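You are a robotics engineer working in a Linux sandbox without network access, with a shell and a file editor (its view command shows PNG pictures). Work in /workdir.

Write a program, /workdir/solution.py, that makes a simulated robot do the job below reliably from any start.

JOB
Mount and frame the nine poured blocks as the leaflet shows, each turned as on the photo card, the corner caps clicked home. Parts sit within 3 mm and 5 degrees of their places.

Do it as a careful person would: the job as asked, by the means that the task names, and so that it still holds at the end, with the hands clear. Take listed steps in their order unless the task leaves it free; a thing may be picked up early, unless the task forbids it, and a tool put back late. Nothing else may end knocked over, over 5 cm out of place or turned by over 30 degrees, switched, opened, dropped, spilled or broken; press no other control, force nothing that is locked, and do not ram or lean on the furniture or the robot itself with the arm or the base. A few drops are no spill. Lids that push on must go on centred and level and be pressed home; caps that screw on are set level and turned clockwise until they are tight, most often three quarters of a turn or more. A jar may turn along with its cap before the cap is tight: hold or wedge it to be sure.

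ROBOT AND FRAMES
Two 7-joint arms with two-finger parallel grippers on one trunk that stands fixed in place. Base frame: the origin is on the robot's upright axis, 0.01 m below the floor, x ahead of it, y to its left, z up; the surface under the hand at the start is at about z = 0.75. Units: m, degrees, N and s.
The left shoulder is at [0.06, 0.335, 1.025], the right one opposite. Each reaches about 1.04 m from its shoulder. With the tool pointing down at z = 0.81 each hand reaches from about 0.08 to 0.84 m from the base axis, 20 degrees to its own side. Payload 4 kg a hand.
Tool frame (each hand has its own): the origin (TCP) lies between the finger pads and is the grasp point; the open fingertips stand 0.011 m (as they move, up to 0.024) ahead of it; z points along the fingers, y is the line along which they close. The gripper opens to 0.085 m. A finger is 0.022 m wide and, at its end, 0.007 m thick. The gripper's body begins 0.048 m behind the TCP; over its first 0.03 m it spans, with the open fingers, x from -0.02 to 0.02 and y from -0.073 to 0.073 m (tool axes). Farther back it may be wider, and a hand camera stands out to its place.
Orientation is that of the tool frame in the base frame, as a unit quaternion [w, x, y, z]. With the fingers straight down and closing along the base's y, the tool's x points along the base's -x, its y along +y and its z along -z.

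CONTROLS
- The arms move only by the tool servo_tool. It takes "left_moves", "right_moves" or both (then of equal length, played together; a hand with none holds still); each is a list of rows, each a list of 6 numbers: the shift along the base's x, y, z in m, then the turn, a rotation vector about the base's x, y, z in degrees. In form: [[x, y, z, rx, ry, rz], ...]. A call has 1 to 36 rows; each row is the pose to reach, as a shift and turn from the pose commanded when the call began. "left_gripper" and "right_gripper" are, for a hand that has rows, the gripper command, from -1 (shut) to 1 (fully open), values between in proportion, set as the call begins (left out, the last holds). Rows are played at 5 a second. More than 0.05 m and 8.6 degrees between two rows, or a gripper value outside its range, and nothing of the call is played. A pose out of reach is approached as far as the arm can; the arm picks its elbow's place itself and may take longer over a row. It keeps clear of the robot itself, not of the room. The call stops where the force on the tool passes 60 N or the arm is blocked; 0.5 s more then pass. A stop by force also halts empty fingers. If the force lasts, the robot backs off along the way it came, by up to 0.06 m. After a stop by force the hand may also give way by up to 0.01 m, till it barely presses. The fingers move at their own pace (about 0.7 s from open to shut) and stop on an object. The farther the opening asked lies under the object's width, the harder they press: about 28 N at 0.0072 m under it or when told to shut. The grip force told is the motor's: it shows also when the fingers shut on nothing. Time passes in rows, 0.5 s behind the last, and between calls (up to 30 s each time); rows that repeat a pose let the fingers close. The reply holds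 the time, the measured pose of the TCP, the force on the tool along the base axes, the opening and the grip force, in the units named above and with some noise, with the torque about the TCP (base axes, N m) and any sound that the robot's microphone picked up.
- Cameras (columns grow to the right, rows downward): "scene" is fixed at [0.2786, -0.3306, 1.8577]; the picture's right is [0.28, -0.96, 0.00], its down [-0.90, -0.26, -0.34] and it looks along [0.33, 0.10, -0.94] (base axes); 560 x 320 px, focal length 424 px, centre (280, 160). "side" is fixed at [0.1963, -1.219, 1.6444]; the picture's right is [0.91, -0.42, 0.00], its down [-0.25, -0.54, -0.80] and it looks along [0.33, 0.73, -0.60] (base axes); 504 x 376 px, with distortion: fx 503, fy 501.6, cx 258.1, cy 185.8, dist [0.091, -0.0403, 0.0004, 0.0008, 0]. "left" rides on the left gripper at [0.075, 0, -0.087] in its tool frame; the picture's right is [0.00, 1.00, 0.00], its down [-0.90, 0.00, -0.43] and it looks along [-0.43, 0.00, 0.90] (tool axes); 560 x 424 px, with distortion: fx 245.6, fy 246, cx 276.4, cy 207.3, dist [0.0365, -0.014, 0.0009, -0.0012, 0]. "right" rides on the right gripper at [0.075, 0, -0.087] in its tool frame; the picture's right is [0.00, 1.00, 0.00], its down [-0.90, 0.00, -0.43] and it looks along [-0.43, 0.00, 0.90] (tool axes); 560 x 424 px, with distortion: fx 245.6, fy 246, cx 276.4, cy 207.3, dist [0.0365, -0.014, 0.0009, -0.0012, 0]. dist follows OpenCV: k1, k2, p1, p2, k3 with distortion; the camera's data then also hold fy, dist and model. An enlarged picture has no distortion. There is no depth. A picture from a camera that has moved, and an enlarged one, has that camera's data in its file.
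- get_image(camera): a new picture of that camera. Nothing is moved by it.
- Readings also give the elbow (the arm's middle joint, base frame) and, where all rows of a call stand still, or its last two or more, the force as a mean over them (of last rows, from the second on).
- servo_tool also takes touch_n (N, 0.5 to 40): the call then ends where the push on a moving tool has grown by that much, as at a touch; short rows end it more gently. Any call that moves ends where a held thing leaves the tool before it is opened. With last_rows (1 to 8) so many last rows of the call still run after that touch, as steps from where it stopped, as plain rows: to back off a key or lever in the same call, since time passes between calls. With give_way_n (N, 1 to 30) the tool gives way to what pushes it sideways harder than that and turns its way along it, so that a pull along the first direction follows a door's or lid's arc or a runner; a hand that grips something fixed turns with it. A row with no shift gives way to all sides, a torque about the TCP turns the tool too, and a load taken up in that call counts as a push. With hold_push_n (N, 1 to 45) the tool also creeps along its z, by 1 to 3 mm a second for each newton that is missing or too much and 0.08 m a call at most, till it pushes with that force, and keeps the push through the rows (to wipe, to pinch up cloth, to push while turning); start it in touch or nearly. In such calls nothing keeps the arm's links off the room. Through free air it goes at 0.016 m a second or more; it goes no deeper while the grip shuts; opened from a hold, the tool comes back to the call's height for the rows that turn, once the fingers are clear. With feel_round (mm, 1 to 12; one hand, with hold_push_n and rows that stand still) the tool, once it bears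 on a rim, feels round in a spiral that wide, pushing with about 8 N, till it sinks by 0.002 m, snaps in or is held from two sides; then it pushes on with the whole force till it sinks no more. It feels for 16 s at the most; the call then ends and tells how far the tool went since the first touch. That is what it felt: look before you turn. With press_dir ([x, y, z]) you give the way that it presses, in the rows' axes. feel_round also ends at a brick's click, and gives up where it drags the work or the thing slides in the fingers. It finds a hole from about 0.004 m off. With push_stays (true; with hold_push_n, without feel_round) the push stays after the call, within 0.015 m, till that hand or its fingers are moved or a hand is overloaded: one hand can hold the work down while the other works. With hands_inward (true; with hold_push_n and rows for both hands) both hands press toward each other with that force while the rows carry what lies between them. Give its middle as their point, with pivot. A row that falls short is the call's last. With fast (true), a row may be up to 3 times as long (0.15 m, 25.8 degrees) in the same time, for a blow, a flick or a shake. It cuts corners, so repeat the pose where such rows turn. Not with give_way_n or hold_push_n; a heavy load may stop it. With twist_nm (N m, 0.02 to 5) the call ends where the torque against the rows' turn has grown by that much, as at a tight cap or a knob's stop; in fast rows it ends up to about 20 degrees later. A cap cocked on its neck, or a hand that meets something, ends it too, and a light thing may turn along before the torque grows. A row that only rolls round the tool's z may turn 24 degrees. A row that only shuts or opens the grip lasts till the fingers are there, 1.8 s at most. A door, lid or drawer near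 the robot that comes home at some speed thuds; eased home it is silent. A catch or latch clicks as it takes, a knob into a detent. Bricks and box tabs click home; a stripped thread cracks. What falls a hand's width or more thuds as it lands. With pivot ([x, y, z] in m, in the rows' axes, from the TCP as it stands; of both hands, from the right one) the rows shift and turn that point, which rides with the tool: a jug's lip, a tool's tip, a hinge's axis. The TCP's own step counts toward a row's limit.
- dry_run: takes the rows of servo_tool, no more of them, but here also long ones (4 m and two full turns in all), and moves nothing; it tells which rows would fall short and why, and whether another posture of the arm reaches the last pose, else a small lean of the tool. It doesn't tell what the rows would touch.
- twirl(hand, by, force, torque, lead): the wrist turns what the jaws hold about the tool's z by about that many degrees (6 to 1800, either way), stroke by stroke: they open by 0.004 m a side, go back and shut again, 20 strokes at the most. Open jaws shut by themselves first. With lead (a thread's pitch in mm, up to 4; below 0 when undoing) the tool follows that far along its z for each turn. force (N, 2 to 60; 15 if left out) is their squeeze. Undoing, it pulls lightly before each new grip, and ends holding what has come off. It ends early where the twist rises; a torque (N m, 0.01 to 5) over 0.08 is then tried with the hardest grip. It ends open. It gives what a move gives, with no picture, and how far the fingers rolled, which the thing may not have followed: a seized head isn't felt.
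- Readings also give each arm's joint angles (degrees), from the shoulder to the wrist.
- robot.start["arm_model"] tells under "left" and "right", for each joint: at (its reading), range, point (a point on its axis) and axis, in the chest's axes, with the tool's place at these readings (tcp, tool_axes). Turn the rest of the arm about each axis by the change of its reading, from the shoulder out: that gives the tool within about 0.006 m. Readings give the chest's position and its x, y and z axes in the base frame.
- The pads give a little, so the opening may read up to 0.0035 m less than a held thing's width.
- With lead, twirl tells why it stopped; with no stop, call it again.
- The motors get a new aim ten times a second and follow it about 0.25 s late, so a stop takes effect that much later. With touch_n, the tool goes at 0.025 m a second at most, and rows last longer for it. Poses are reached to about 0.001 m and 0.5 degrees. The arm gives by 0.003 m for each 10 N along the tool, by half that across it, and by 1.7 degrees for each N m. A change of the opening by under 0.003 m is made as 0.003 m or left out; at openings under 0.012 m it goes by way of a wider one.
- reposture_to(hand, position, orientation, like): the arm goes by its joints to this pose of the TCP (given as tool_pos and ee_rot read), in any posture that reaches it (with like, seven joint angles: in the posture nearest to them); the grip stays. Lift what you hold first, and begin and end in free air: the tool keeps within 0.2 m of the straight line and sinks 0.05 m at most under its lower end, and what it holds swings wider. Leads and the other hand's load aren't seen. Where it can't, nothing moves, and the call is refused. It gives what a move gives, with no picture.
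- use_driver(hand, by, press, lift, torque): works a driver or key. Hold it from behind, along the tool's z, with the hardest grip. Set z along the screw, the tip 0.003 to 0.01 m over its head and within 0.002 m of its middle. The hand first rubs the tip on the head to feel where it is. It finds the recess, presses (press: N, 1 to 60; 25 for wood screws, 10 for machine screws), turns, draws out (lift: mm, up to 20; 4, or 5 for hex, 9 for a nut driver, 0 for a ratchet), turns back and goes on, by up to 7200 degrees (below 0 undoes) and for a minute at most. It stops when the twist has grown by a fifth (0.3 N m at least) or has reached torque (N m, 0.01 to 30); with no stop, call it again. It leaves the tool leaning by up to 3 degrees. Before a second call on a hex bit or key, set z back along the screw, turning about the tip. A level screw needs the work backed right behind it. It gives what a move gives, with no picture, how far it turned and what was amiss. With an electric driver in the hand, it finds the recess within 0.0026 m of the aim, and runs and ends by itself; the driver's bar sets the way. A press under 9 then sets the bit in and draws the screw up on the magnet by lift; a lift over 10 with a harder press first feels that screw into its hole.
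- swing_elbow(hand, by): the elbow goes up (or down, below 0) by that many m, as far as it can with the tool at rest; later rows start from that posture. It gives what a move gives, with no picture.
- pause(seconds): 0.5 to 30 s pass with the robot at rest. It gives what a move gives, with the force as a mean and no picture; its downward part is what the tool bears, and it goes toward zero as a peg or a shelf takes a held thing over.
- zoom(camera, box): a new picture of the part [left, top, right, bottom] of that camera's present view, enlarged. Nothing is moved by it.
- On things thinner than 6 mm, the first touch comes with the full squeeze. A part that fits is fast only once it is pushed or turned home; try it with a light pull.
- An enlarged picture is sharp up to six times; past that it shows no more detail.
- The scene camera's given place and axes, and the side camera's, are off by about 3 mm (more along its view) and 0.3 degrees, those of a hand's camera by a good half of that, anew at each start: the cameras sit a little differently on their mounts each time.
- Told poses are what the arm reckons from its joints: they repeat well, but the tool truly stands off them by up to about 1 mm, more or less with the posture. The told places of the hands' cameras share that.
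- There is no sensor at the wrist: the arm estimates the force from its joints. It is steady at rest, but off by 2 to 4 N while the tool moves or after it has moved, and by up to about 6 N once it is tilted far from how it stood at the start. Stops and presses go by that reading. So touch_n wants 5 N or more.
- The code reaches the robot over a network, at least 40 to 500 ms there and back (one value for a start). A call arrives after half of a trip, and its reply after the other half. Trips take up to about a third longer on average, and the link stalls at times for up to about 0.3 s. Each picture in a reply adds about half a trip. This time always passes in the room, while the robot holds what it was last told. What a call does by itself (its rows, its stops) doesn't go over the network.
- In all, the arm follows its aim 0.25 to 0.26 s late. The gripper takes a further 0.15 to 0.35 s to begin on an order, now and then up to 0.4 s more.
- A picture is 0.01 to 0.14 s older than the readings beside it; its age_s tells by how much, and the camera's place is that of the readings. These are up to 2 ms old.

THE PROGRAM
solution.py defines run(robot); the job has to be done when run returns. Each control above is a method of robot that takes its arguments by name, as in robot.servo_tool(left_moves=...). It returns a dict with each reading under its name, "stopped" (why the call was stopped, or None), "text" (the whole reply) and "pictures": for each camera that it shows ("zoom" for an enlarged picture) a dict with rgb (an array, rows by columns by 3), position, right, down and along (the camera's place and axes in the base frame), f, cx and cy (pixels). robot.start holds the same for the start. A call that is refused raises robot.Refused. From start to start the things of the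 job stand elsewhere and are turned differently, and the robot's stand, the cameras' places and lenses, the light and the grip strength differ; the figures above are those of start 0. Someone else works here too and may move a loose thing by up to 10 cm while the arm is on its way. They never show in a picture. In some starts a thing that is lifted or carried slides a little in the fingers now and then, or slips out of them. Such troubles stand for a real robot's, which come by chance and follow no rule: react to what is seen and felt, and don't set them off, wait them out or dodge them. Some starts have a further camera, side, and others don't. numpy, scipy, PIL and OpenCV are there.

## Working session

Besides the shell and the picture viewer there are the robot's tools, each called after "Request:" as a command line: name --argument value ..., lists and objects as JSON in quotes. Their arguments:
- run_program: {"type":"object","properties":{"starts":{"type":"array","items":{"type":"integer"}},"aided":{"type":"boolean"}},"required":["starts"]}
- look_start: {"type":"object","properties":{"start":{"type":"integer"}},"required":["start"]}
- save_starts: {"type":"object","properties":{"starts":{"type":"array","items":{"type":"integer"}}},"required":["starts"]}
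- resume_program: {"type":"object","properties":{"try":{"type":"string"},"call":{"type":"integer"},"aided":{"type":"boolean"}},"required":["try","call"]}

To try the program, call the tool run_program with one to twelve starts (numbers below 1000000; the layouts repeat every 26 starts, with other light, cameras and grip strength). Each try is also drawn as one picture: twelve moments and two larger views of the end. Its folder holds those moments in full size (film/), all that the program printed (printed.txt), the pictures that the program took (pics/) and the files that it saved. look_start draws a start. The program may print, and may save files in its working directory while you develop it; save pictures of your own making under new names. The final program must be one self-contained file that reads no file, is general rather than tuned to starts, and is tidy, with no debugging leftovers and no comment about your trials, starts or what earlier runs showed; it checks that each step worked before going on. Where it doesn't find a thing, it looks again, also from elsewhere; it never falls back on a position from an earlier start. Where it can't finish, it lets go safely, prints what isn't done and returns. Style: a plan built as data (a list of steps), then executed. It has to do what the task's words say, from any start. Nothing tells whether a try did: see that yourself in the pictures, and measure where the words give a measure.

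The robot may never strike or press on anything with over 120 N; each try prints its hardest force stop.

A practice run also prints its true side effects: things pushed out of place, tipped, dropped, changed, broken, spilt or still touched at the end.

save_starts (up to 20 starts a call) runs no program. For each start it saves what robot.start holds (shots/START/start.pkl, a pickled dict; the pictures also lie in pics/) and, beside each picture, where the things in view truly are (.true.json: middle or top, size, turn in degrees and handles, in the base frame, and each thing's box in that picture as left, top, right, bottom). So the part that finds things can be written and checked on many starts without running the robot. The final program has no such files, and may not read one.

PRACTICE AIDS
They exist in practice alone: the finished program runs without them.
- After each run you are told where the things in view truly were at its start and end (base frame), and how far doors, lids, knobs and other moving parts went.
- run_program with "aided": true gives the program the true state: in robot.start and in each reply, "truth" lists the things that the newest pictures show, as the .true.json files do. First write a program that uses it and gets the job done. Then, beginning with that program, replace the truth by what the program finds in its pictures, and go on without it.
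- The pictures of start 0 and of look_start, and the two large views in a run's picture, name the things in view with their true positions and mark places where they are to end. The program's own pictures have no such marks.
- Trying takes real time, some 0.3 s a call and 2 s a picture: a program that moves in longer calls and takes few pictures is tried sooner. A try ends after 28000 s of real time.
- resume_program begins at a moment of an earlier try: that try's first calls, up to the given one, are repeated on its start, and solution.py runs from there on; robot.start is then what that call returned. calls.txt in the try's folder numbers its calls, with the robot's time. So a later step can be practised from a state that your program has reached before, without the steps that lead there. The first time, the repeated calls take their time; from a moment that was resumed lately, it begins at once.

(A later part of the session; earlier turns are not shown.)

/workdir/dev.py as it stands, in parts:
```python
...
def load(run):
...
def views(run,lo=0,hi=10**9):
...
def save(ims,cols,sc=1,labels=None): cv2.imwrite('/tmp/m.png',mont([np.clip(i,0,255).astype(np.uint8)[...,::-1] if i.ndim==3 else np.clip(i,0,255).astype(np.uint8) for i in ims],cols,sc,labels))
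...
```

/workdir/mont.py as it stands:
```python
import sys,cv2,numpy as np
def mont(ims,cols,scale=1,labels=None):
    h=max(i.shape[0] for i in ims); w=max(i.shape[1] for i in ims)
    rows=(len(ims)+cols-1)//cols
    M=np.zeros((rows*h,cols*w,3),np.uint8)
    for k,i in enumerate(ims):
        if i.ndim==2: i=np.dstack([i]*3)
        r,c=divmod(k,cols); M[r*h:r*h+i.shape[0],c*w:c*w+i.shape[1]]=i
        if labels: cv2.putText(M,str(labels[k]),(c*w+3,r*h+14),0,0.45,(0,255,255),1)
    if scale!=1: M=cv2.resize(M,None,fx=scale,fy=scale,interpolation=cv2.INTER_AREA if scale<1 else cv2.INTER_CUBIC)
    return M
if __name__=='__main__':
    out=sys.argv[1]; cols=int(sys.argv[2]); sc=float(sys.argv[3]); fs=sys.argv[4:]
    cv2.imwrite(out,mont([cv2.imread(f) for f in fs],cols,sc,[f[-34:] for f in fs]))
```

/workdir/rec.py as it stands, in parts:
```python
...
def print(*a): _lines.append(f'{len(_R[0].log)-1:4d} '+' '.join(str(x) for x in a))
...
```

```bash
cd /workdir && cat src/p2_parts.py; cat rec.py; cat replay.py; cat reseek.py; cat t26.py
```

```text
# ---------------------------------------------------------------- loose parts

class Overhead:
    """Views laid flat on a level plane and blended, with their colours told relative to the table's."""

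    CELL = 0.002

    def __init__(self, views, z, centre=None, radius=0.44):
        centre = views[0].eye if centre is None else centre
        steps = np.arange(-radius, radius, self.CELL)
        self.points = grid(centre[0] + steps, centre[1] + steps, z)
        colours, seen = (np.array(layers) for layers in zip(*(view.sample(self.points) for view in views)))
        weights = np.float32(seen / np.maximum(seen.sum(0), 1))[..., None]
        self.colours, self.seen = (weights * colours).sum(0), seen.any(0)
        relative = tones(colours) - np.array([table_tone(view) for view in views])[:, None, None]
        self.light, self.red, self.gold = np.moveaxis((weights * relative).sum(0), -1, 0)

    def bare(self):
        return looks_bare(self.light, self.red, self.gold) & self.seen

    def brown(self):
        tinted = (3 * self.red - 2 * self.gold > 0.08) & (self.red > -0.02) & (self.red < 0.35) & (self.gold > -0.27)
        return tinted * self.seen * np.clip((-self.light - 0.1) / 0.3, 0, 1)

    def mean_over(self, values, inner, outer):
        """The mean of values over a ring round each cell."""
        count = int(outer / self.CELL) + 1
        distance = np.hypot(*np.mgrid[-count:count + 1, -count:count + 1]) * self.CELL
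        return smear(values, (distance >= inner) & (distance <= outer))

    def peaks(self, score, least, spacing):
        top = (score > least) & (score == ndimage.maximum_filter(score, int(2 * spacing / self.CELL) | 1))
        return sorted(zip(*np.nonzero(top)), key=lambda cell: -score[cell])


def smear(values, kernel):
    return cv2.filter2D(np.float32(values), -1, np.float32(kernel / kernel.sum()), borderType=cv2.BORDER_CONSTANT)


def tones(colours):
    """Lightness, redness and goldness on a logarithmic scale."""
    logs = np.log(colours + 8.0)
    return np.stack([logs[..., 1], logs[..., 0] - logs[..., 1], goldness(colours)], axis=-1)


def table_tone(view):
    """The commonest light, warm colour of a view."""
    values = tones(cv2.blur(view.rgb, (5, 5))[::5, ::5][view.free[::5, ::5] > 0].astype(np.float32))
    values = values[values[:, 0] > np.percentile(values[:, 0], 92) - 0.55]
    trials = values[::len(values) // 150 + 1]
    alike = (abs(values - trials[:, None]) < [0.3, 0.05, 0.08]).all(2)
    return np.median(values[alike[np.argmax(alike.sum(1) * np.clip(trials[:, 2], 0.02, 0.2))]], axis=0)


def looks_bare(light, red, gold):
    return ((light > -0.5) & (light < 0.5) & (abs(red) < 0.1 + 0.14 * np.minimum(light, 0))
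            & (gold > -0.14 + 0.2 * np.maximum(light, 0)) & (gold < 0.2))


def contrasts(patches):
    """Colour patches (..., pixels, 3) as unit vectors that don't depend on light and glare."""
    centred = patches - patches.mean(-2, keepdims=True)
    return unit(centred.reshape(*patches.shape[:-2], -1)).astype(np.float32)


def tile_colours(tile, points, blur):
    """What the top of a block shows at points of its own frame."""
    pixel = SIZE["block"][0] / len(tile)
    where = (points[..., 1::-1] / pixel + len(tile) / 2 - 0.5).astype(np.float32)
    return cv2.remap(cv2.GaussianBlur(tile, (0, 0), blur / pixel), where, None, cv2.INTER_LINEAR,
                     borderMode=cv2.BORDER_REPLICATE)


def spot_blocks(overhead, tiles):
    """(tile number, pose) for the places that are most like each of the tiles in pattern and tint."""
    rows, columns = np.mgrid[-10:11, -10:11]
    disc = np.hypot(rows, columns) <= 10.5
    offsets = np.c_[rows[disc], columns[disc], np.zeros(disc.sum())] * overhead.CELL
    x, y = rows[disc], columns[disc]
    shading = np.linalg.qr(np.float32([x ** 0, x, y, x * x, x * y, y * y]).T)[0]

    def pattern(patches):
        return contrasts(patches - shading @ (shading.T @ patches))

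    yaws = np.arange(0, 360, 6)
    turned = np.array([apply(frame(yaw=-yaw), offsets) for yaw in yaws])
    bank = np.vstack([pattern(tile_colours(tile, turned, 0.0014)) for tile in tiles.values()])
    colours = cv2.GaussianBlur(overhead.colours, (0, 0), 0.5)
    cells = np.argwhere((overhead.mean_over(overhead.bare(), 0, 0.02) < 0.85)
                        & (overhead.mean_over(overhead.seen, 0, 0.021) > 0.98))
    score, choice = np.zeros((2, *overhead.seen.shape, len(tiles)))
    for first in range(0, len(cells), 2000):
        i, j = cells[first:first + 2000].T
        patches = colours[np.clip(i[:, None] + rows[disc], 0, len(colours) - 1),
                          np.clip(j[:, None] + columns[disc], 0, len(colours) - 1)]
        likeness = (pattern(patches) @ bank.T).reshape(len(i), len(tiles), -1)
        score[i, j], choice[i, j] = likeness.max(2), yaws[likeness.argmax(2)]
    tints, found = unit(smear(colours, disc)), []
    for index, (number, tile) in enumerate(tiles.items()):
        rating = score[..., index] - np.linalg.norm(tints - unit(tile.mean((0, 1))), axis=-1)
        found += [(number, frame(overhead.points[cell] - UP * SIZE["block"][2], choice[cell][index]))
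                  for cell in overhead.peaks(rating, 0.4, 0.008)[:3]]
    return found


def match_block(view, pose, tile, slack=FIXED):
    """Moves a block's pose till its top lies on its tile's pattern; gives the pose and the likeness."""
    steps = np.linspace(-0.0205, 0.0205, 42)
    points = grid(steps, steps, SIZE["block"][2])
    start, rounds, slack = pose, 6 * (slack is not FIXED), np.r_[slack[:3], np.radians(slack[3:])]
    wanted, likeness = tile_colours(tile, points, 0.0004), 0.0
    for blur in (2.5, 1.0):
        seen = view.sample(apply(pose, points))[1].astype(np.float32)
        if seen.mean() < 0.5:
            return start, 0.0

        def pattern(colours):
            def smooth(width):
                return (cv2.GaussianBlur(colours * seen[..., None], (0, 0), width)
                        / (cv2.GaussianBlur(seen, (0, 0), width)[..., None] + 1e-6))
            detail = smooth(blur) - smooth(7.0)
            strength = np.sqrt(cv2.GaussianBlur((detail ** 2).sum(2), (0, 0), 5.0))[..., None]
            return contrasts((detail / (strength + 0.3 * np.median(strength) + 0.1))[seen > 0])

        def shown(trial):
            return pattern(view.sample(apply(trial, points))[0])

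        target = pattern(wanted)
        nudges = np.diag([2e-4] * 3 + [1e-2] * 3)
        for _ in range(rounds):
            now = shown(pose)
            jacobian = np.stack([(shown(pose @ from_twist(n)) - now) / n.sum() for n in nudges], axis=1) / 0.03
            pull = jacobian.T @ (now - target) / 0.03 + to_twist(inverse(start) @ pose) / slack ** 2
            pose = pose @ from_twist(-np.linalg.solve(jacobian.T @ jacobian + np.diag(slack ** -2.0), pull))
        likeness = float(shown(pose) @ target)
    return pose, likeness


def spot_rectangles(views, centre, size, brown=False):
    """Poses of upright boxes of this size, standing round centre, whose top edges all the views show."""
    layers = [Overhead([view], centre[2] + size[2], centre, 0.115 + size[0] / 2) for view in views]
    seen = np.array([layer.seen for layer in layers])
    slopes = np.stack(np.gradient(np.log([layer.colours + 8 for layer in layers]), axis=(1, 2)), axis=-1)
    miscoloured = brown * (1 - sum(layer.brown() for layer in layers) / np.maximum(seen.sum(0), 1))
    count = int((np.hypot(*size[:2]) / 2 + 0.008) / Overhead.CELL)
    local, scores = grid(*[np.arange(-count, count + 1) * Overhead.CELL] * 2), []
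    yaws = np.arange(0, 180, 0.45 / max(size[:2]))
    for yaw in yaws:
        sharp = np.clip(np.linalg.norm(slopes @ np.float32(frame(yaw=yaw)[:2, :2]), axis=-2) / 0.07, 0, 1)
        sharp = (sharp * seen[..., None]).sum(0) / np.maximum(seen.sum(0), 2)[..., None]
        beyond = abs(apply(frame(yaw=-yaw), local)[..., :2]) - size[:2] / 2
        scores.append(sum(smear(sharp[..., k], (abs(beyond[..., k]) < 0.0011) & (beyond[..., 1 - k] < 0))
                          - smear(sharp[..., k], (abs(beyond[..., k] - 0.006) < 0.002) & (beyond[..., 1 - k] < 0)) / 2
                          for k in (0, 1)) - 2 * smear(miscoloured, (beyond < -0.002).all(-1)))
    return [frame(layers[0].points[cell] - UP * size, yaws[np.argmax(scores, axis=0)[cell]])
            for cell in layers[0].peaks(np.max(scores, axis=0), 0.5, 0.004)[:16]]


def shows_other_tile(view, pose, tiles, number):
    """Whether a block's top plainly shows another tile than this one, or this one turned another way."""
    likeness = [[match_block(view, pose @ frame(yaw=yaw), tile)[1] for yaw in QUARTERS] for tile in tiles]
    return np.max(likeness) > max(likeness[number][0] + 0.2, 0.5)


def paint_evidence(views, pose, tile):
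    """How far the views that face a block's top speak for (or, below zero, against) its showing the tile."""
    return sum(max(unit(view.eye - pose[:3, 3]) @ pose[:3, 2], 0) * (match_block(view, pose, tile)[1] - 0.35) for view in views)


def spot_rails(overhead):
    """Poses of long, narrow brown bars."""
    brown = overhead.brown()
    local = grid(*[np.arange(-72, 73) * overhead.CELL] * 2)
    yaws = np.arange(-90, 90, 2.5)
    score, choice = np.full(brown.shape, -1.0), np.zeros(brown.shape)
    for yaw in yaws:
        x, y, _ = np.moveaxis(abs(apply(frame(yaw=-yaw), local)), -1, 0)
        bar = np.clip((0.14 - x) / 0.035, 0, 1) * np.clip((0.011 - y) / 0.005, 0, 1)
        value = smear(brown, bar) - smear(brown, (x < 0.12) & (abs(y - 0.018) < 0.003))
        choice[value > score] = yaw
        score = np.maximum(score, value)
    return [frame(overhead.points[cell], choice[cell]) for cell in overhead.peaks(score, 0.52, 0.014)[:12]]


def spot_caps(overhead, on_table):
    """(score, pose) for each small brass spot, with on_table only for those that the bare table surrounds."""
    gold = np.clip(overhead.gold, 0, 0.5) * overhead.seen * (overhead.red < 0.7 * overhead.gold)
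    score = overhead.mean_over(gold, 0, 0.008) - (1.5 if on_table else 0.8) * overhead.mean_over(gold, 0.013, 0.018)
    if on_table:
        score *= overhead.mean_over(overhead.bare() & (overhead.light > -0.3), 0.013, 0.02) > 0.55
    return [(score[cell], frame(overhead.points[cell] - UP * SIZE["cap"][2] / 2))
            for cell in overhead.peaks(score, 0.22, 0.012)]


def solids(kind):
    """A part as boxes (pose in its frame, half sizes)."""
    half = SIZE[kind] / 2
    if "rail" not in kind:
        return [(frame(UP * half), half)]
    tongue = half[2] * (0.5 if kind == "long rail" else 1.5)
    return [(frame(UP * half), half - [LAP, 0, 0])] + [
        (frame([end * (half[0] - LAP / 2), 0, tongue]), np.array([LAP, LAP, half[2]]) / 2) for end in (1, -1)]


def attitude(kind, turned):
    """A part's own frame when it lies overturned by so many quarter turns: a rail rolls, the others tip toward +x."""
    rotation = Rotation.from_euler("x" if "rail" in kind else "y", 90 * turned, degrees=True).as_matrix()
    return frame(UP * abs(rotation @ SIZE[kind]) / 2, rotation=rotation) @ frame(-UP * SIZE[kind] / 2)


def cap_outline(eye):
    """A cap's silhouette; seen aslant its underside mirrors the table, and is left out."""
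    radius, height = SIZE["cap"][0] / 2, SIZE["cap"][2]
    rings = [(radius, 0.0)] + [(radius * k, height - (height - CAP_RIM) * k * k) for k in (1, 0.7, 0.35)]
    surface = np.vstack([ring(UP * z, r, 48)[:, :3] for r, z in rings])
    sight = unit(UP * height / 2 - eye)
    flat = (surface - eye) @ np.linalg.svd(sight[None])[2][1:].T / ((surface - eye) @ sight)[:, None]
    hull = surface[cv2.convexHull(np.float32(flat * 1e4), returnPoints=False).ravel()]
    sides = np.roll(hull, -1, axis=0) - hull
    ways = np.r_[0, np.cumsum(np.linalg.norm(np.cross(sides, sight), axis=1))]
    place = np.interp(np.linspace(0, ways[-1], 56, endpoint=False), ways, np.arange(len(ways)))
    side = place.astype(int)
    points = hull[side] + (place - side)[:, None] * sides[side]
    rows = np.hstack([points, unit(sides[side]), unit(points - UP * height / 2)])
    return rows[points[:, 2] > 1e-4] if -0.7 < unit(eye)[2] < 0 else rows


def part_outline(kind, eye, turned=0):
    """A part's silhouette as seen from eye (in its own frame), with the holes of a rail."""
    if turned:
        pose = attitude(kind, turned)
        return placed(pose, part_outline(kind, apply(inverse(pose), eye)))
    if kind == "cap":
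        return cap_outline(eye)
    rows = []
    for pose, half in solids(kind):
        normals = [sign * axis for axis in np.eye(3) for sign in (1, -1)]
        facing = [(eye - pose[:3, 3] - half * normal) @ normal > 0 for normal in normals]
        for (a, front), (b, back) in itertools.permutations(zip(normals, facing), 2):
            if front and not back and a @ b == 0:
                middle, along = pose[:3, 3] + half * (a + b), half * np.cross(a, b)
                grazing = unit(np.cross(along, eye - middle))
                middle += ROUNDING[kind] * (grazing * np.sign(grazing @ (a + b)) - a - b)
                spacing = 0.003 if np.linalg.norm(along) > 0.05 else 0.0015
                rows.append(edge(middle - along, middle + along, a + b, spacing, 0.002))
    rows = np.vstack(rows)
    beside = rows[:, :3] + 0.0008 * rows[:, 6:]
    rows = rows[~hidden(eye, 2 * beside - eye, solids(kind))]
    return np.vstack([rows] + [hole_outline(kind, eye, tongue[:3, 3]) for tongue, _ in solids(kind)[1:]])


def hole_outline(kind, eye, middle):
    """The near rim of a hole in a rail's tongue, and what shows of its far rim."""
    to_face = UP * np.sign(eye[2] - middle[2]) * SIZE[kind][2] / 4
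    near, far = ring(middle + to_face, HOLE_RADIUS, 16), ring(middle - to_face, HOLE_RADIUS, 16)
    sight = unit(eye - middle)
    if abs(sight[2]) < 0.3:
        return near[:0]
    exits = far[:, :3] + sight * 2 * to_face[2] / sight[2]
    shown = np.r_[np.ones(len(near), bool), np.linalg.norm(exits - middle - to_face, axis=1) < HOLE_RADIUS - 0.0007]
    return np.vstack([near, far])[shown & ~hidden(eye, np.vstack([near[:, :3], exits]) + 0.1 * to_face, solids(kind))]


def brass_to_plain(colours):
    return 0.3 * any_change(colours) - 0.25 * slope(goldness(colours))


def fit_part(views, kind, pose, slack, reaches, blockers=(), turned=0):
    shape = Shape(lambda eye: part_outline(kind, eye, turned), brass_to_plain if kind == "cap" else any_change, blockers)
    return fit_shapes(views, pose, [shape], slack, reaches)


def shows_hole(view, pose):
    """Whether the top of a cap shows the sharp rim of its hole rather than its smooth dome."""
    centres = grid(*[np.linspace(-0.0016, 0.0016, 17)] * 2, SIZE["cap"][2]).reshape(-1, 1, 3)
    logs = [np.log(view.sample(apply(pose, centres + ring(0, PIN_RADIUS + step)[:, :3]))[0] + 8)
            for step in (-0.0006, 0.0, 0.0006, 0.0012)]
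    _, rim, face = np.linalg.norm(np.diff(logs, axis=0), axis=-1)
    return np.percentile(rim - 2 * face, 65, axis=1).max() > 0.28


def rail_quality(views, kind, turned, fit, blockers):
    """How well a rail agrees with the views, all over and at its worse end."""
    def end_outline(eye, sign):
        rows = part_outline(kind, eye, turned)
        return rows[(sign * rows[:, 0] > SIZE[kind][0] / 2 - LAP + 0.002) & (abs(rows[:, 3]) < 0.99 + turned)]
    ends = [fit_shapes(views, fit.pose, [Shape(lambda eye: end_outline(eye, sign), any_change, blockers)], FIXED, (0.002,))
            for sign in (1, -1)]
    return fit.share * min(end.share for end in ends) * (0.9 if turned else 1.0) * (tilt_of(fit.pose) < 48)


def identify_rail(views, kinds, pose, slack, blockers):
    """(quality, kind, quarter turns, pose) of the rail that lies at about this pose."""
    best = (0.0, None, 0, pose)
    for roll, (turned, yaw) in itertools.product((0,) if slack is LYING else (0, 1 / 3, -1 / 3), ATTITUDES["long rail"]):
        for kind in kinds if best[0] < 0.85 else ():
            start = pose @ frame(yaw=yaw) @ attitude(kind, roll)
            fit = fit_part(views, kind, start, slack, (0.007, 0.004, 0.002), blockers, turned)
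            quality = rail_quality(views, kind, turned, fit, blockers)
            best = max(best, (quality, kind, turned, fit.pose), key=lambda option: option[0])
    return best




import pickle as _pk, builtins as _bi, traceback as _tb
np.set_printoptions(legacy='1.25',suppress=True,linewidth=200)
_lines=[]; _R=[None]
def print(*a): _lines.append(f'{len(_R[0].log)-1:4d} '+' '.join(str(x) for x in a))
class _Rec:
    def __init__(s, r): s._r=r; s.start=r.start; s.Refused=r.Refused; s.log=[('start',{},s._strip(r.start))]
    def _strip(s, o):
        o=dict(o); o['pictures']={k:{a:(b if a!='rgb' else None) for a,b in v.items()} for k,v in o.get('pictures',{}).items()}; return o
    def __getattr__(s, n):
        def f(**k):
            if len(s.log)>_LIMIT: raise KeyboardInterrupt
            try: o=getattr(s._r,n)(**k)
            except s.Refused as e:
                s.log.append((n,k,str(e))); print('REFUSED',n,e); raise
            s.log.append((n,k,s._strip(o)))
            if n not in('zoom','get_image'):
                x={a:b for a,b in o.items() if not a.startswith(('left_','right_','chest','text','time','truth','pictures','stopped','right joints','left joints'))}
                if o['stopped'] and 'as much as was asked' not in o['stopped']: x['stopped']=o['stopped']
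                if x: print('   !!',x)
            return o
        return f
_LIMIT=1200
_run=run
_ready=Job.get_ready
def _seed(self,step):
    T=self.rig.robot.start.get('truth') or []
    B=[t for t in T if 'board' in t['name']]
    if B and self.rig.robot.start['time_s']>1:
        b=frame(B[0]['centre'],B[0]['yaw']+90)@frame([-0.0115,0,-0.018])
        for st in make_plan():
            for t in T:
                if st.kind and st.kind.split()[-1] in t['name'] and np.linalg.norm(apply(b@st.seat,UP*SIZE[st.kind]/2)-t['centre'])<.005:
                    self.parts.append(Part(st.kind,b@st.seat,st.tile,1.0,seat=st.seat))
        for h in HANDS:
            if self.rig.pose(h)[2,3]<1: self.rig.lift(h,.15,.03)
    _ready(self,step)
Job.get_ready=_seed
def run(robot):
    r=_R[0]=_Rec(robot)
    try: _run(r)
    except KeyboardInterrupt: print('GAVE UP: here')
    except BaseException: print('CRASH: '+_tb.format_exc()[-700:])
    finally:
        _pk.dump(r.log,open('rec.pkl','wb')); open('log.txt','w').write('\n'.join(_lines)+'\n')
        _bi.print('\n'.join(l for l in _lines if l[5]!=' ' and (':' in l or 'framed' in l))[-900:])
_find=Job.find; _miss=[0]
def _find2(self,kind,tile):
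    try: return _find(self,kind,tile)
    except Trouble as e:
        _miss[0]+='to be seen' in str(e)
        if _miss[0]>=1: raise KeyboardInterrupt
        raise
Job.find=_find2
from dev import *
import types,builtins
class Done(BaseException): pass
class Fake:
    class Refused(Exception): pass
    def __init__(s,run,upto):
        s.log=load(run); s.k=0; s.upto=upto; s.start=s.full(s.log[0][2])
    def full(s,o): o=dict(o); o['pictures']={k:fill(p) for k,p in o['pictures'].items()}; return o
    def __getattr__(s,n):
        def f(**k):
            if s.k>=s.upto or s.k+1>=len(s.log): raise Done
            s.k+=1; m,a,o=s.log[s.k]; assert m==n,(s.k,m,n)
            if isinstance(o,str): raise s.Refused(o)
            return s.full(o)
        return f
def replay(run,upto=10**9):
    """state of the run's job just before call upto+1, as an object of the present lib"""
    cache=f'/tmp/rp_{os.path.basename(run)}_{upto}.pkl'
    if not os.path.exists(cache):
        m=types.ModuleType('old'); sys.modules['old']=m; exec(compile(open(run+'/solution.py').read(),'old','exec'),m.__dict__)
        m.print=lambda *a:None
        jobs=[]; init=m.Job.__init__
        def keep(self,r): jobs.append(self); init(self,r)
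        m.Job.__init__=keep
        try: m._run(Fake(run,upto))
        except (Done,KeyboardInterrupt): pass
        j=jobs[0]; j.rig.robot=None
        for o in [j,j.rig,j.fixtures]+j.parts+([j.held] if j.held else []): o.__class__=getattr(lib,type(o).__name__)
        pickle.dump(j,open(cache,'wb'))
    j=pickle.load(open(cache,'rb')); j.rig.robot=Fake(run,10**9); j.rig.robot.k=upto
    np.set_printoptions(precision=4,suppress=True,linewidth=200,legacy='1.25')
    return j
def plot(j,but=None):
    h=j.terrain(but).heights
    im=cv2.applyColorMap(np.uint8(np.clip(np.sqrt(h/0.3),0,1)*255),cv2.COLORMAP_TURBO)[::-1,::-1,::-1]
    return cv2.resize(im,None,fx=.5,fy=.5,interpolation=cv2.INTER_AREA)
from replay import *
import time
def reseek(run,first,kind,tile=None,at=None):
    j=replay('runs/'+run,first-1)
    V=views('runs/'+run,first,first+20)[:4]
    for v in V: v.correct(j.rig.correction[v.hand])
    it=iter(V); j.look_at=lambda *a,**k:None; j.use=lambda h:None; j.rig.view=lambda h:next(it)
    lost=[p for p in j.loose(kind,tile) if not p.quality][0]
    t=time.time(); j.seek(lost); print(run,first,round(time.time()-t),'s',[(p.tile,round(p.quality,2),p.flat,p.turned,p.pose[:3,3]-UP*j.table) for p in j.loose(kind,tile)])
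    return j,V
if __name__=='__main__':
    a=sys.argv; reseek(a[1],int(a[2]),a[3],int(a[4]) if len(a)>4 else None)
from replay import *
CASES=[('029_start236',462,'long rail'),('029_start237',553,'long rail'),('029_start238',444,'short rail'),('029_start238',466,'short rail'),('029_start232',774,'short rail')]
def get(run,first):
    j=replay('runs/'+run,first-1)
    V=views('runs/'+run,first,first+20)[:4]
    for v in V: v.correct(j.rig.correction[v.hand])
    return j,V
if __name__=='__main__':
  ims=[]
  for run,first,kind in CASES[:4]:
    j,V=get(run,first)
    T=[p for p in true_parts(V[0].truth) if p.kind==kind]
    lost=[p for p in j.loose(kind) if not p.quality] or j.loose(kind)
    t=min(T,key=lambda p:apart(p.pose,lost[0].pose))
    rise=t.pose[2,3]-j.table
    o=Overhead(V,j.table+rise+0.0065,centre=lost[0].pose[:3,3],radius=.26)
    print(run,first,'true',t.pose[:3,3],round(yaw_of(t.pose)),'tilt',t.quality,'rise',round(rise,3),[(round(float(s),2),p[:2,3]) for s,p in spot_rails(o)])
    q=identify_rail(V,[kind],t.pose,TUMBLED,j.in_place('block')); print('   ',q[:3],q[3][:3,3],j.plausible(Part(kind,q[3],flat=False),V[0].eye))
    ims+=[o.colours,np.dstack([o.brown()*255]*3)]
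  save(ims,4,1.6)
```

```bash
cd /workdir && sed -n 1,140p src/p1_base.py
```

```text
"""Mounts nine poured blocks on their backing board and frames them.

The job is a list of steps (make_plan) that Job carries out. Everything is found with
the two hand cameras, which are first calibrated on the board. Poses are 4 x 4 matrices
in the base frame; a part's origin is the middle of its underside. The board's x points
to its hanger, and a block's x to the top of its tile on the photo card.
"""
import contextlib
import itertools
from collections.abc import Callable, Sequence
from dataclasses import dataclass, field

import cv2
import numpy as np
from scipy import ndimage
from scipy.optimize import least_squares, linear_sum_assignment
from scipy.spatial.transform import Rotation

# The kit (m).
BOARD = np.array([0.254, 0.234, 0.015])
POCKET, POCKET_DEPTH, PITCH = 0.0462, 0.003, 0.062
PIN_X, PIN_Y, PIN_RADIUS, PIN_TOP = 0.118, 0.108, 0.003, 0.036
LAP, HOLE_RADIUS, CAP_RIM = 0.018, 0.0035, 0.010
PHOTO, TILE, TILE_PITCH = 0.248, 0.0714, 0.0814
SIZE = {"block": np.array([0.045, 0.045, 0.018]), "long rail": np.array([0.254, 0.018, 0.014]),
        "short rail": np.array([0.234, 0.018, 0.014]), "cap": np.array([0.016, 0.016, 0.012])}
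COUNT = {"block": 1, "long rail": 2, "short rail": 2, "cap": 4}    # of parts that are alike
ROUNDING = {"block": 0.001, "long rail": 0.0005, "short rail": 0.0005}
ATTITUDES = {"cap": [(0, 0)] + [(1, yaw) for yaw in range(0, 360, 20)],     # quarter turns over, yaw
             **dict.fromkeys(("long rail", "short rail"), [(0, 0), (1, 0), (1, 180), (2, 0)])}
POCKETS = [np.array([(1 - row) * PITCH, (1 - column) * PITCH, BOARD[2] - POCKET_DEPTH])
           for row in range(3) for column in range(3)]
PINS = [np.array([x, y, 0.0]) for x in (PIN_X, -PIN_X) for y in (PIN_Y, -PIN_Y)]

# The robot (m).
HANDS = ("right", "left")
SIDE = {"right": -1, "left": 1}
SHOULDER = {hand: np.array([0.06, 0.335 * SIDE[hand], 1.025]) for hand in HANDS}
UPPER_ARM, FOREARM, WRIST_TO_TCP, REACH, FULL_OPENING = 0.421, 0.314, 0.3095, 0.72, 0.085
LEAST_BEND, MOST_BEND = 17.0, 113.0     # degrees; a straighter wrist may flip over
NOMINAL_TABLE = 0.742
UP = np.array([0.0, 0.0, 1.0])
SIDEWAYS = np.array([[1.0, 0, 0], [0, 1, 0], [-1, 0, 0], [0, -1, 0]])
QUARTERS = (0, 90, 180, 270)
CORNERS = np.array(list(itertools.product((-1, 1), repeat=3)), float)


class Trouble(Exception):
    """Something did not work out; the step it belongs to may be tried again."""


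# ---------------------------------------------------------------- geometry

def frame(position=(0, 0, 0), yaw=0.0, rotation=None):
    pose = np.eye(4)
    c, s = np.cos(np.radians(yaw)), np.sin(np.radians(yaw))
    pose[:3, :3] = [[c, -s, 0], [s, c, 0], [0, 0, 1]] if rotation is None else rotation
    pose[:3, 3] = position
    return pose


def inverse(pose):
    return frame(-pose[:3, :3].T @ pose[:3, 3], rotation=pose[:3, :3].T)


def apply(pose, points):
    return np.asarray(points, float) @ pose[:3, :3].T + pose[:3, 3]


def shifted(pose, shift):
    return frame(shift) @ pose


def at_height(pose, z):
    return shifted(pose, UP * (z - pose[2, 3]))


def from_twist(twist):
    return frame(twist[:3], rotation=cv2.Rodrigues(np.array(twist[3:6], float))[0])


def to_twist(pose):
    return np.r_[pose[:3, 3], Rotation.from_matrix(pose[:3, :3]).as_rotvec()]


def wrap(angle, period=360.0):
    return (angle + period / 2) % period - period / 2


def heading(vector):
    return np.degrees(np.arctan2(vector[..., 1], vector[..., 0]))


def yaw_of(pose):
    """Where the x axis of an upright part, or of a tool with its fingers down, points."""
    return wrap(heading(pose[..., :3, 1]) - 90 * np.sign(pose[..., 2, 2]))


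def tilt_of(pose):
    return np.degrees(np.arccos(np.clip(pose[2, 2], -1, 1)))


def unit(vectors):
    return vectors / (np.linalg.norm(vectors, axis=-1, keepdims=True) + 1e-12)


def apart(pose, other):
    return np.linalg.norm(pose[:2, 3] - other[:2, 3])


def grid(xs, ys, z=0.0):
    x, y = np.meshgrid(xs, ys, indexing="ij")
    return np.stack([x, y, np.full_like(x, z)], axis=-1)


def tool_pose(position, yaw, lean=0.0, roll=0.0):
    """Fingers down, the camera on the side that yaw points to, the fingertips swung that way by lean."""
    turn = Rotation.from_euler("ZYX", [yaw, -lean, 180 + roll], degrees=True)
    return frame(position, rotation=turn.as_matrix())


def bearing(hand, position):
    return heading(np.asarray(position) - SHOULDER[hand])


def tool_numbers(hand, pose):
    """Position, yaw, lean and roll; yaw is unwrapped about the middle of the wrist's range."""
    yaw, pitch, roll = Rotation.from_matrix(pose[:3, :3]).as_euler("ZYX", degrees=True)
    middle = bearing(hand, wrist_of(pose))
    return np.r_[pose[:3, 3], middle + wrap(yaw - middle), -pitch, wrap(roll - 180)]


def wrist_of(pose):
    return pose[..., :3, 3] - WRIST_TO_TCP * pose[..., :3, 2]


def stretch(hand, pose):
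    return np.linalg.norm(wrist_of(pose) - SHOULDER[hand], axis=-1)
```

```bash
cd /workdir && grep -n -E "INJECT|met some|GAVE" runs/030_start241/log.txt | tail -12 | cut -c1-140; tail -45 runs/030_start241/log.txt | grep -v "  measure" | cut -c1-170
```

```text
85: 250   INJECT block [ 0.631 -0.074  0.78 ] 0
94: 276   INJECT block [ 0.631 -0.074  0.78 ] 0
103: 302   INJECT block [ 0.631 -0.074  0.8  ] -2
111: 324   INJECT block [ 0.63  -0.073  0.796] -3
129: 363   INJECT block [ 0.586 -0.3    0.799] -8
165: 429   INJECT block [ 0.693 -0.351  0.8  ] 10
217: 530   INJECT long rail [ 0.677 -0.257  0.815] -6
223: 545 right rail: the fingers met something
228: 560 right rail: the fingers met something
233: 571 right rail: the fingers met something
239: 586 right rail: the fingers met something
244: 648 GAVE UP: here
 495    grip 0.018 30.4 [-0.3  0.3 -0.  -3.3  1.9  1.7]
 499    board True 0.95 208 [-0.5  0.4  0.3 -0.   0.1 -0.8]
 501    held 0.93 83 [ 0.2  0.1  0.3 -0.6 -1.5 -0. ]
 503       align [-0.36  0.32] 0.57 None
 505    held 0.91 81 [-0.2  0.1  0.3 -0.  -0.7 -0.5]
 508    held 0.93 83 [ 0.1 -0.4  0.1 -0.1  1.6 -0.1]
 509    down 0.0 -0.2 [0.8 1.1 1.9]
 513    sits 0.8 86 [ 0.5  0.2 -0.   0.1 -0.8 -1.5]
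 513 right rail 1187.4
 513   route 1.2 right [0.615 0.102 0.763 7.125 9.973 0.016] 0.034 seat
 516    confirm 0 0.87 92 [ 0.2  1.5  0.3 -0.2 -0.4 -1. ]
 519    grip 0.018 29.9 [-0.8  0.5 -0.2 -1.3 -2.2  3. ]
 523    board True 0.82 172 [ 0.2 -0.2 -0.2 -0.  -0.   0.3]
 525    held 0.87 79 [-0.  -0.1 -0.2  0.2 -0.1 -0.7]
 530   INJECT long rail [ 0.677 -0.257  0.815] -6
 531 right rail: it slipped out of the fingers
 531 right rail 1216.9
 540   route 2.6 right [ 0.688 -0.27   0.762  5.224  0.003 -0.011] 0.023 seat
 543    confirm 0 0.74 104 [-0.1  0.3 -0.1  0.7  1.4 -0.4]
 545 right rail: the fingers met something
 547 right rail 1248.4
 555    askew [(0.84, 0, [0.656, -0.273, 0.001], 3)]
 555   route 3.0 right [ 0.674 -0.273  0.765  4.408 14.924  3.065] 0.023 seat
 558    confirm 0 0.91 92 [  0.6  -0.1  -2.8 -56.7 -21.9  -1.8]
 560 right rail: the fingers met something
 562 right rail 1306.9
 566   route 3.1 right [ 0.688 -0.27   0.762  5.198  0.006 -0.01 ] 0.023 seat
 569    confirm 0 0.73 103 [ 0.   0.6 -0.2  0.9  1.   0.3]
 571 right rail: the fingers met something
 573 right rail 1329.6
 581    askew [(0.83, 0, [0.656, -0.273, 0.001], 1)]
 581   route 3.5 right [ 0.674 -0.272  0.765  4.856 14.95   1.34 ] 0.023 seat
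 584    confirm 0 0.89 90 [  0.7   0.2  -4.7 -28.6 -37.6  -1.9]
 586 right rail: the fingers met something
 588 right rail 1389.0
 596    askew []
 623    askew []
 648    askew []
 648 GAVE UP: here
```

```bash
cd /workdir && cat dev.py | head -80; cat > t40.py <<'E'
from dev import *
run='runs/030_start241'
V=views(run,541,546)+views(run,556,560)
L=load(run)
for k in (543,545,558,560):
    o=L[k][2]; print(k,L[k][0],o['right_tool_pos'],o['right_width'],o['stopped'])
for v in V[:1]+V[2:3]:
    for t in v.truth:
        if 'rail' in t['name'] or 'board' in t['name']: print(t)
save([v.rgb for v in V],2,1)
E
python3 t40.py 2>&1 | cut -c1-400 | head -30
```

```text
import pickle,glob,json,cv2,numpy as np,os,sys,re
from mont import mont
np.set_printoptions(precision=3,suppress=True,linewidth=200)
def source(): return ''.join(open(f).read() for f in sorted(glob.glob('/workdir/src/p*.py')))
open(f'/tmp/lib{os.getpid()}','w').write(source()); os.replace(f'/tmp/lib{os.getpid()}','/tmp/lib.py'); sys.path.insert(0,'/tmp'); sys.dont_write_bytecode=True
import lib
from lib import *
def load(run):
    log=pickle.load(open(run+'/rec.pkl','rb'))
    files=sorted((f for f in glob.glob(run+'/pics/*.png') if not os.path.basename(f).startswith('000_')),key=lambda f:int(os.path.basename(f).split('_')[0]))
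    k=0
    for n,a,o in log:
        if isinstance(o,str): continue
        for c,p in o['pictures'].items():
            if n=='start': p['file']=f'{run}/pics/000_{c}.png'
            else: p['file']=files[k] if k<len(files) else None; k+=1
    return log
def fill(p):
    p=dict(p); p['rgb']=cv2.imread(p['file'])[...,::-1].copy(); return p
def views(run,lo=0,hi=10**9):
    out=[];st=None
    for i,(n,a,o) in enumerate(load(run)):
        if isinstance(o,str): continue
        if 'left_tool_pos' in o: st=o
        if lo<=i<=hi and n in('zoom','get_image') and a['camera'] in HANDS:
            h=a['camera']; w,x,y,z=st[h+'_ee_rot']
            v=View(fill(list(o['pictures'].values())[0]),frame(st[h+'_tool_pos'],rotation=Rotation.from_quat([x,y,z,w]).as_matrix()),st[h+'_width'],np.eye(4))
            v.hand=h; v.truth=o.get('truth'); v.call=i; out.append(v)
    return out
def save(ims,cols,sc=1,labels=None): cv2.imwrite('/tmp/m.png',mont([np.clip(i,0,255).astype(np.uint8)[...,::-1] if i.ndim==3 else np.clip(i,0,255).astype(np.uint8) for i in ims],cols,sc,labels))
NAMES=['purple','pink','red','blue','white','orange','teal','green','yellow']
def true_parts(truth):
    out=[]
    for t in truth or []:
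        n=t['name']; k='block' if 'block' in n else n.split()[0]+' rail' if 'rail' in n else 'cap' if 'cap' in n else None
        if k: out.append(Part(k,frame(np.array(t['centre'])-UP*SIZE[k][2]/2,t['yaw']+(90 if k=='block' else 0)),NAMES.index(n.split()[0]) if k=='block' else None,t['tilt']))
    return out
def draw(v,pose,rows,col=(0,255,0),sc=1,im=None):
    im=cv2.resize(v.rgb,None,fx=sc,fy=sc,interpolation=cv2.INTER_CUBIC) if im is None else im
    P=apply(pose,rows[:,:3])
    for p in (v.project(P[v.shows(P)])+.5)*sc-.5: cv2.circle(im,tuple(int(round(x*16)) for x in p),16,col,-1,cv2.LINE_AA,4)
    return im
def overlay(v,pose,outline,contrast=any_change,blockers=(),sc=2,reach=.001):
    im=cv2.resize(v.rgb,None,fx=sc,fy=sc,interpolation=cv2.INTER_CUBIC)
    r=seek_edges(v,pose,Shape(outline,contrast,blockers),reach)
    if r is None: return im
    _,pts,pix,nor,w,s=r; P=v.project(apply(pose,pts)); e=((P-pix)*nor).sum(1)
    for p,ee,ww,ss in zip((P+.5)*sc-.5,e,w,s):
        col=(0,0,255) if ww<=.15 else (0,255,0) if abs(ee)<2.5*max(.45,.00012*ss) else (255,0,0)
        cv2.circle(im,tuple(int(round(x*16)) for x in p),20,col,-1,cv2.LINE_AA,4)
    return im
def survey_sets():
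    for f in sorted(glob.glob('/tmp/sv_*.pkl')):
        run,j,V=pickle.load(open(f,'rb'))
        for v in V: v.colours=v.rgb.astype(np.float32)
        j.phantoms=[]
        yield run,j,V
Traceback (most recent call last):
  File "/workdir/t40.py", line 6, in <module>
    o=L[k][2]; print(k,L[k][0],o['right_tool_pos'],o['right_width'],o['stopped'])
                               ~^^^^^^^^^^^^^^^^^^
KeyError: 'right_tool_pos'
```

```bash
cd /workdir && sed -i 's/for k in (543,545,558,560)/for k in (544,545,559,560)/' t40.py && python3 t40.py 2>&1 | cut -c1-300 | head -30
```

```text
544 servo_tool [0.6884, -0.2693, 0.7834] 0.0228 None
545 servo_tool [0.689, -0.27, 0.7682] 0.0228 stopped in row 7 (right hand): the force on the tool changed by as much as was asked; the commanded pose now lies on the row's line, as far along as the tool got
559 servo_tool [0.6735, -0.2712, 0.7842] 0.0228 None
560 servo_tool [0.6747, -0.2713, 0.7693] 0.0228 stopped in row 7 (right hand): the force on the tool changed by as much as was asked; the commanded pose now lies on the row's line, as far along as the tool got
{'name': 'backing board', 'centre': [0.65, -0.134, 0.753], 'size': [0.234, 0.277, 0.036], 'yaw': -83.0, 'tilt': 0, 'foot_top_z': [0.735, 0.771]}
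{'name': 'long frame rail', 'centre': [0.626, -0.028, 0.757], 'size': [0.254, 0.018, 0.014], 'yaw': 7.0, 'tilt': 0, 'foot_top_z': [0.75, 0.764]}
{'name': 'short frame rail', 'centre': [0.597, 0.156, 0.742], 'size': [0.234, 0.018, 0.014], 'yaw': -177.0, 'tilt': 0, 'foot_top_z': [0.735, 0.749]}
{'name': 'long frame rail', 'centre': [0.657, -0.273, 0.742], 'size': [0.254, 0.018, 0.014], 'yaw': 5.0, 'tilt': 0, 'foot_top_z': [0.735, 0.749]}
{'name': 'short frame rail', 'centre': [0.475, 0.199, 0.742], 'size': [0.234, 0.018, 0.014], 'yaw': -4.0, 'tilt': 0, 'foot_top_z': [0.735, 0.749]}
{'name': 'backing board', 'centre': [0.65, -0.134, 0.753], 'size': [0.234, 0.277, 0.036], 'yaw': -83.0, 'tilt': 0, 'foot_top_z': [0.735, 0.771]}
{'name': 'long frame rail', 'centre': [0.626, -0.028, 0.757], 'size': [0.254, 0.018, 0.014], 'yaw': 7.0, 'tilt': 0, 'foot_top_z': [0.75, 0.764]}
{'name': 'short frame rail', 'centre': [0.597, 0.156, 0.742], 'size': [0.234, 0.018, 0.014], 'yaw': -177.0, 'tilt': 0, 'foot_top_z': [0.735, 0.749]}
{'name': 'long frame rail', 'centre': [0.657, -0.273, 0.742], 'size': [0.254, 0.018, 0.014], 'yaw': 5.0, 'tilt': 0, 'foot_top_z': [0.735, 0.749]}
{'name': 'short frame rail', 'centre': [0.475, 0.199, 0.742], 'size': [0.234, 0.018, 0.014], 'yaw': -4.0, 'tilt': 0, 'foot_top_z': [0.735, 0.749]}
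```

View /tmp/m.png

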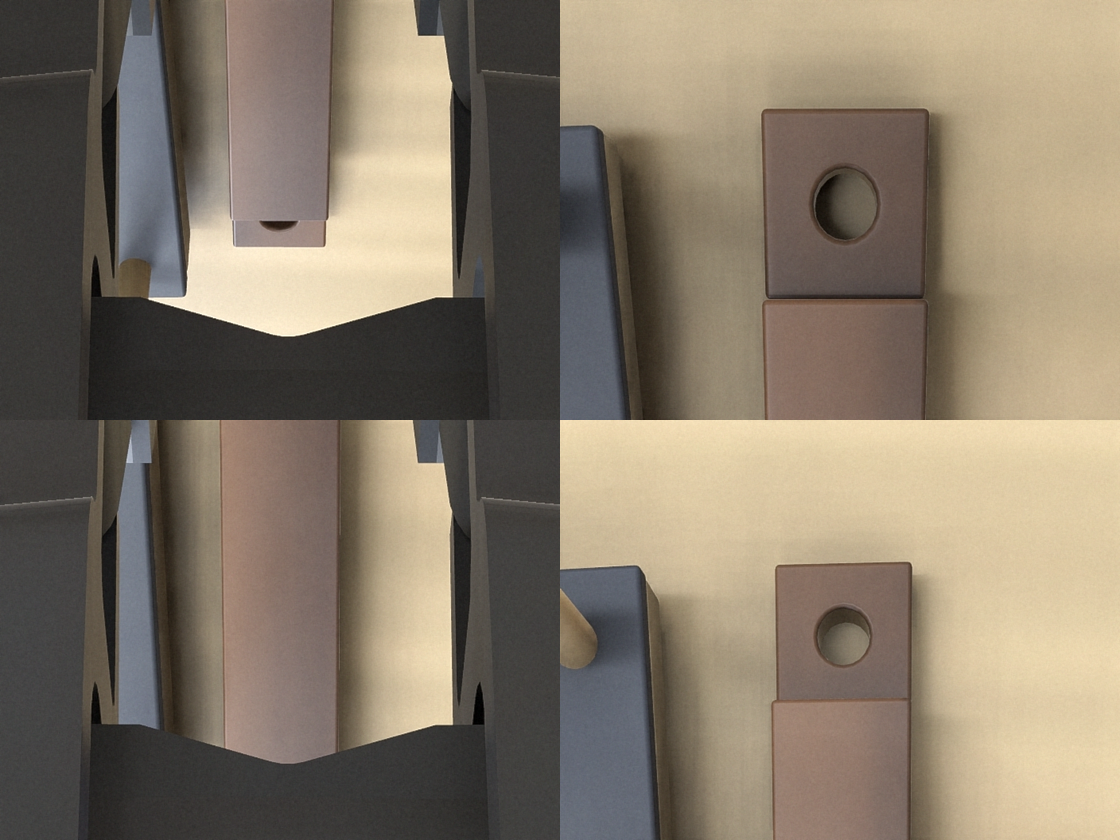

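```bash
cd /workdir && for f in runs/028*/log.txt runs/027*/log.txt; do awk '/^ *[0-9]+ [a-z]/{k=$0} / route /{ if (k ~ /(left|right) rail/) print "long", $0; else if (k ~ /rail/) print "short",$0; else if (k ~ /block/) print "block",$0; else print "cap",$0}' $f; done | sed 's/\[/ /; s/\]/ /' | awk '{print $1, int($10+(($10>0)?0.5:-0.5)), $12}' | sort | uniq -c | sort -k2,2 -k3,3n | awk '{printf "%s:%s/%s x%s  ", $2,$3,$4,$1} END{print ""}'; grep -n "hand_points" src/*.py | cut -c1-170
```

```text
block:-15/0.061 x2  block:-10/0.061 x19  block:-5/0.061 x52  block:-4/0.061 x1  block:0/0.061 x79  block:1/0.061 x1  block:2/0.061 x1  block:5/0.061 x25  block:10/0.061 x28  block:11/0.061 x1  block:15/0.061 x12  block:20/0.061 x6  block:30/0.055 x1  block:35/0.061 x1  cap:-5/0.032 x2  cap:0/0.032 x35  cap:5/0.032 x14  cap:10/0.026 x1  cap:10/0.032 x19  cap:15/0.032 x13  cap:20/0.032 x9  cap:25/0.032 x7  cap:30/0.032 x5  cap:35/0.032 x2  long:-20/0.034 x1  long:-15/0.034 x2  long:-5/0.034 x1  long:0/0.023 x1  long:0/0.034 x11  long:5/0.023 x1  long:5/0.028 x3  long:5/0.034 x9  long:10/0.023 x1  long:10/0.028 x1  long:10/0.034 x6  long:15/0.028 x1  long:15/0.034 x6  long:20/0.034 x2  long:25/0.034 x3  long:35/0.034 x1  short:-20/0.0 x2  short:-20/0.034 x4  short:-15/0.034 x3  short:-10/0.034 x1  short:-5/0.034 x2  short:0/0.034 x13  short:5/0.034 x9  short:10/0.034 x7  short:15/0.034 x4  short:20/0.034 x3  short:24/0.034 x1  short:25/0.034 x4  short:30/0.034 x4  short:35/0.034 x1  
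src/p4_plan.py:36:def hand_points(opening):
src/p5_bench.py:72:        points = hand_points(max(self.rig.opening(hand), opening or 0))
src/p5_bench.py:134:            if terrain.clearance(pose, hand_points(FULL_OPENING), self.table) > 0.03:
src/p6_job.py:21:            points = hand_points(opening)
src/p6_job.py:177:        poses, points = (self.stops(part, room=0.05)[:, None] @ turned).reshape(-1, 4, 4), hand_points(part.width + 0.014)
src/p6_job.py:205:            fine = (poses[..., 1, 2] * SIDE[hand] < 0) & (terrain.clearance(poses, hand_points(0.04), self.table) > 0.008)
src/p6_job.py:340:        room = self.terrain().clearance(target, hand_points(SIZE[kind][1] + 0.003), self.table)
src/p6_job.py:380:        cost[:, self.fixtures.clearance(poses, hand_points(0.05), self.table) < -0.02] = np.inf
src/p6_job.py:459:            free = terrain.clearance(poses, hand_points(0.0), self.table) > 0
```

```bash
cd /workdir && tail -32 runs/030_start237/log.txt | grep -v "  measure" | cut -c1-170; echo; tail -22 runs/030_start236/log.txt | grep -v "  measure" | cut -c1-170; python3 - <<'E'
from dev import *
for r in ('237','236'):
    V=views('runs/030_start'+r)
    seen={}
    for v in V[-12:]:
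        for t in v.truth: seen[t['name']+str(np.round(t['centre'],2))]=t
    for t in seen.values():
        if 'short' in t['name'] or 'board' in t['name'] or t['tilt']>3: print(r,t)
E
```

```text
 421 top rail: it can't be taken
 421 top rail 1075.4
 429    askew [(0.82, 2, [0.784, -0.144, 0.0], 2)]
 429    aside inf 0.0 0.0 [0.02648251 0.         0.02876284]
 429 top rail: it can't be taken
 429 top rail 1123.9
 437    askew []
 437   route 1.5 right [ 0.526  0.296  0.761 10.765 24.974  0.023] 0.034 seat
 440    confirm 0 0.97 99 [ 0.4 -0.3  0.2  0.  -1.5 -2.7]
 443    grip 0.018 20.3 [-0.3  0.8 -0.2  3.1 -6.   0.2]
 449   INJECT short rail [0.662 0.045 0.801] -9
 450 top rail: it slipped out of the fingers
 450 top rail 1231.4
 459    askew [(0.89, 0, [0.661, 0.053, 0.016], 10)]
 459   route 0.6 right [ 0.666  0.065  0.775 55.374  5.979 -5.436] 0.034 seat
 462    confirm 0 0.94 96 [ 0.2  0.5  0.9 -6.1  3.6  0.3]
 465    grip 0.018 20.0 [-0.2  0.1  0.   1.7 -3.9 -1.6]
 469    board True 0.84 285 [ 0.2  0.1  0.1  0.  -0.   1.1]
 471    held 0.9 83 [-0.1  0.5 -0.  -0.5 -0.1  0.6]
 473       align [0.05 0.47] 0.47 None
 475    held 0.89 84 [ 0.  -0.4 -0.2  0.  -1.3 -0.1]
 478    held 0.86 81 [ 0.2  0.1 -0.1  0.1 -3.2 -0.9]
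 480    down 0.0 6.2 [-4.6  0.   0.6]
 482    down 0.0016 0.1 [-3.8  0.9  5.4]
 487    sits 0.84 67 [ 0.2 -0.7 -0.1 -0.  -0.4  0.8]
 487 bottom rail 1332.6
 514    askew []
 539    askew []
 539 GAVE UP: here

 341   route 0.4 right [  0.48   -0.168   0.764 -91.905  -5.009  -0.051] 0.061 seat
 343    confirm 0 0.97 138 [-1.  -0.9  0.1 -0.1  0.2 -3.9]
 346    grip 0.045 29.4 [ 0.1 -0.   0.6 -0.5 -4.   0.3]
 352   INJECT block [ 0.493 -0.161  0.813] -3
 353 bottom right block: it slipped out of the fingers
 353 bottom right block 897.4
 356   route 0.6 left [   0.498   -0.16     0.763 -160.691    0.021   -0.062] 0.061 seat
 359    confirm 0 0.96 137 [-0.3 -0.1 -0.2 -1.1  0.1 11. ]
 362    grip 0.045 36.8 [ 0.1  0.   0.1 -3.8 -2.  -0.3]
 368   INJECT block [ 0.51  -0.144  0.811] 0
 369 bottom right block: it slipped out of the fingers
 369 bottom right block 937.9
 378    askew []
 399   route 0.3 left [   0.52    -0.152    0.767 -133.305   -0.404   -0.593] 0.061 seat
 402    confirm 0 0.29 41 [-0.2 -0.1 -0.  -0.1 -0.  -3.4]
 402 bottom right block: it isn't where it was
 402 bottom right block 1062.8
 410    askew []
 437    askew []
 464    askew []
 464 GAVE UP: here
237 {'name': 'backing board', 'centre': [0.633, -0.131, 0.75], 'size': [0.234, 0.277, 0.036], 'yaw': -92.0, 'tilt': 0, 'foot_top_z': [0.732, 0.768]}
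237 {'name': 'short frame rail', 'centre': [0.74, -0.135, 0.754], 'size': [0.234, 0.018, 0.014], 'yaw': 88.0, 'tilt': 0, 'foot_top_z': [0.747, 0.761]}
237 {'name': 'short frame rail', 'centre': [0.784, -0.143, 0.739], 'size': [0.234, 0.018, 0.014], 'yaw': 89.0, 'tilt': 180, 'foot_top_z': [0.732, 0.746]}
236 {'name': 'backing board', 'centre': [0.655, -0.016, 0.754], 'size': [0.234, 0.277, 0.036], 'yaw': -87.0, 'tilt': 0, 'foot_top_z': [0.736, 0.772]}
236 {'name': 'yellow poured block', 'centre': [0.523, -0.153, 0.759], 'size': [0.045, 0.045, 0.018], 'yaw': 136.0, 'tilt': 56, 'foot_top_z': [0.736, 0.783]}
236 {'name': 'short frame rail', 'centre': [0.659, 0.193, 0.743], 'size': [0.234, 0.018, 0.014], 'yaw': 5.0, 'tilt': 0, 'foot_top_z': [0.736, 0.75]}
236 {'name': 'short frame rail', 'centre': [0.79, 0.463, 0.743], 'size': [0.234, 0.018, 0.014], 'yaw': -163.0, 'tilt': 0, 'foot_top_z': [0.736, 0.75]}
```

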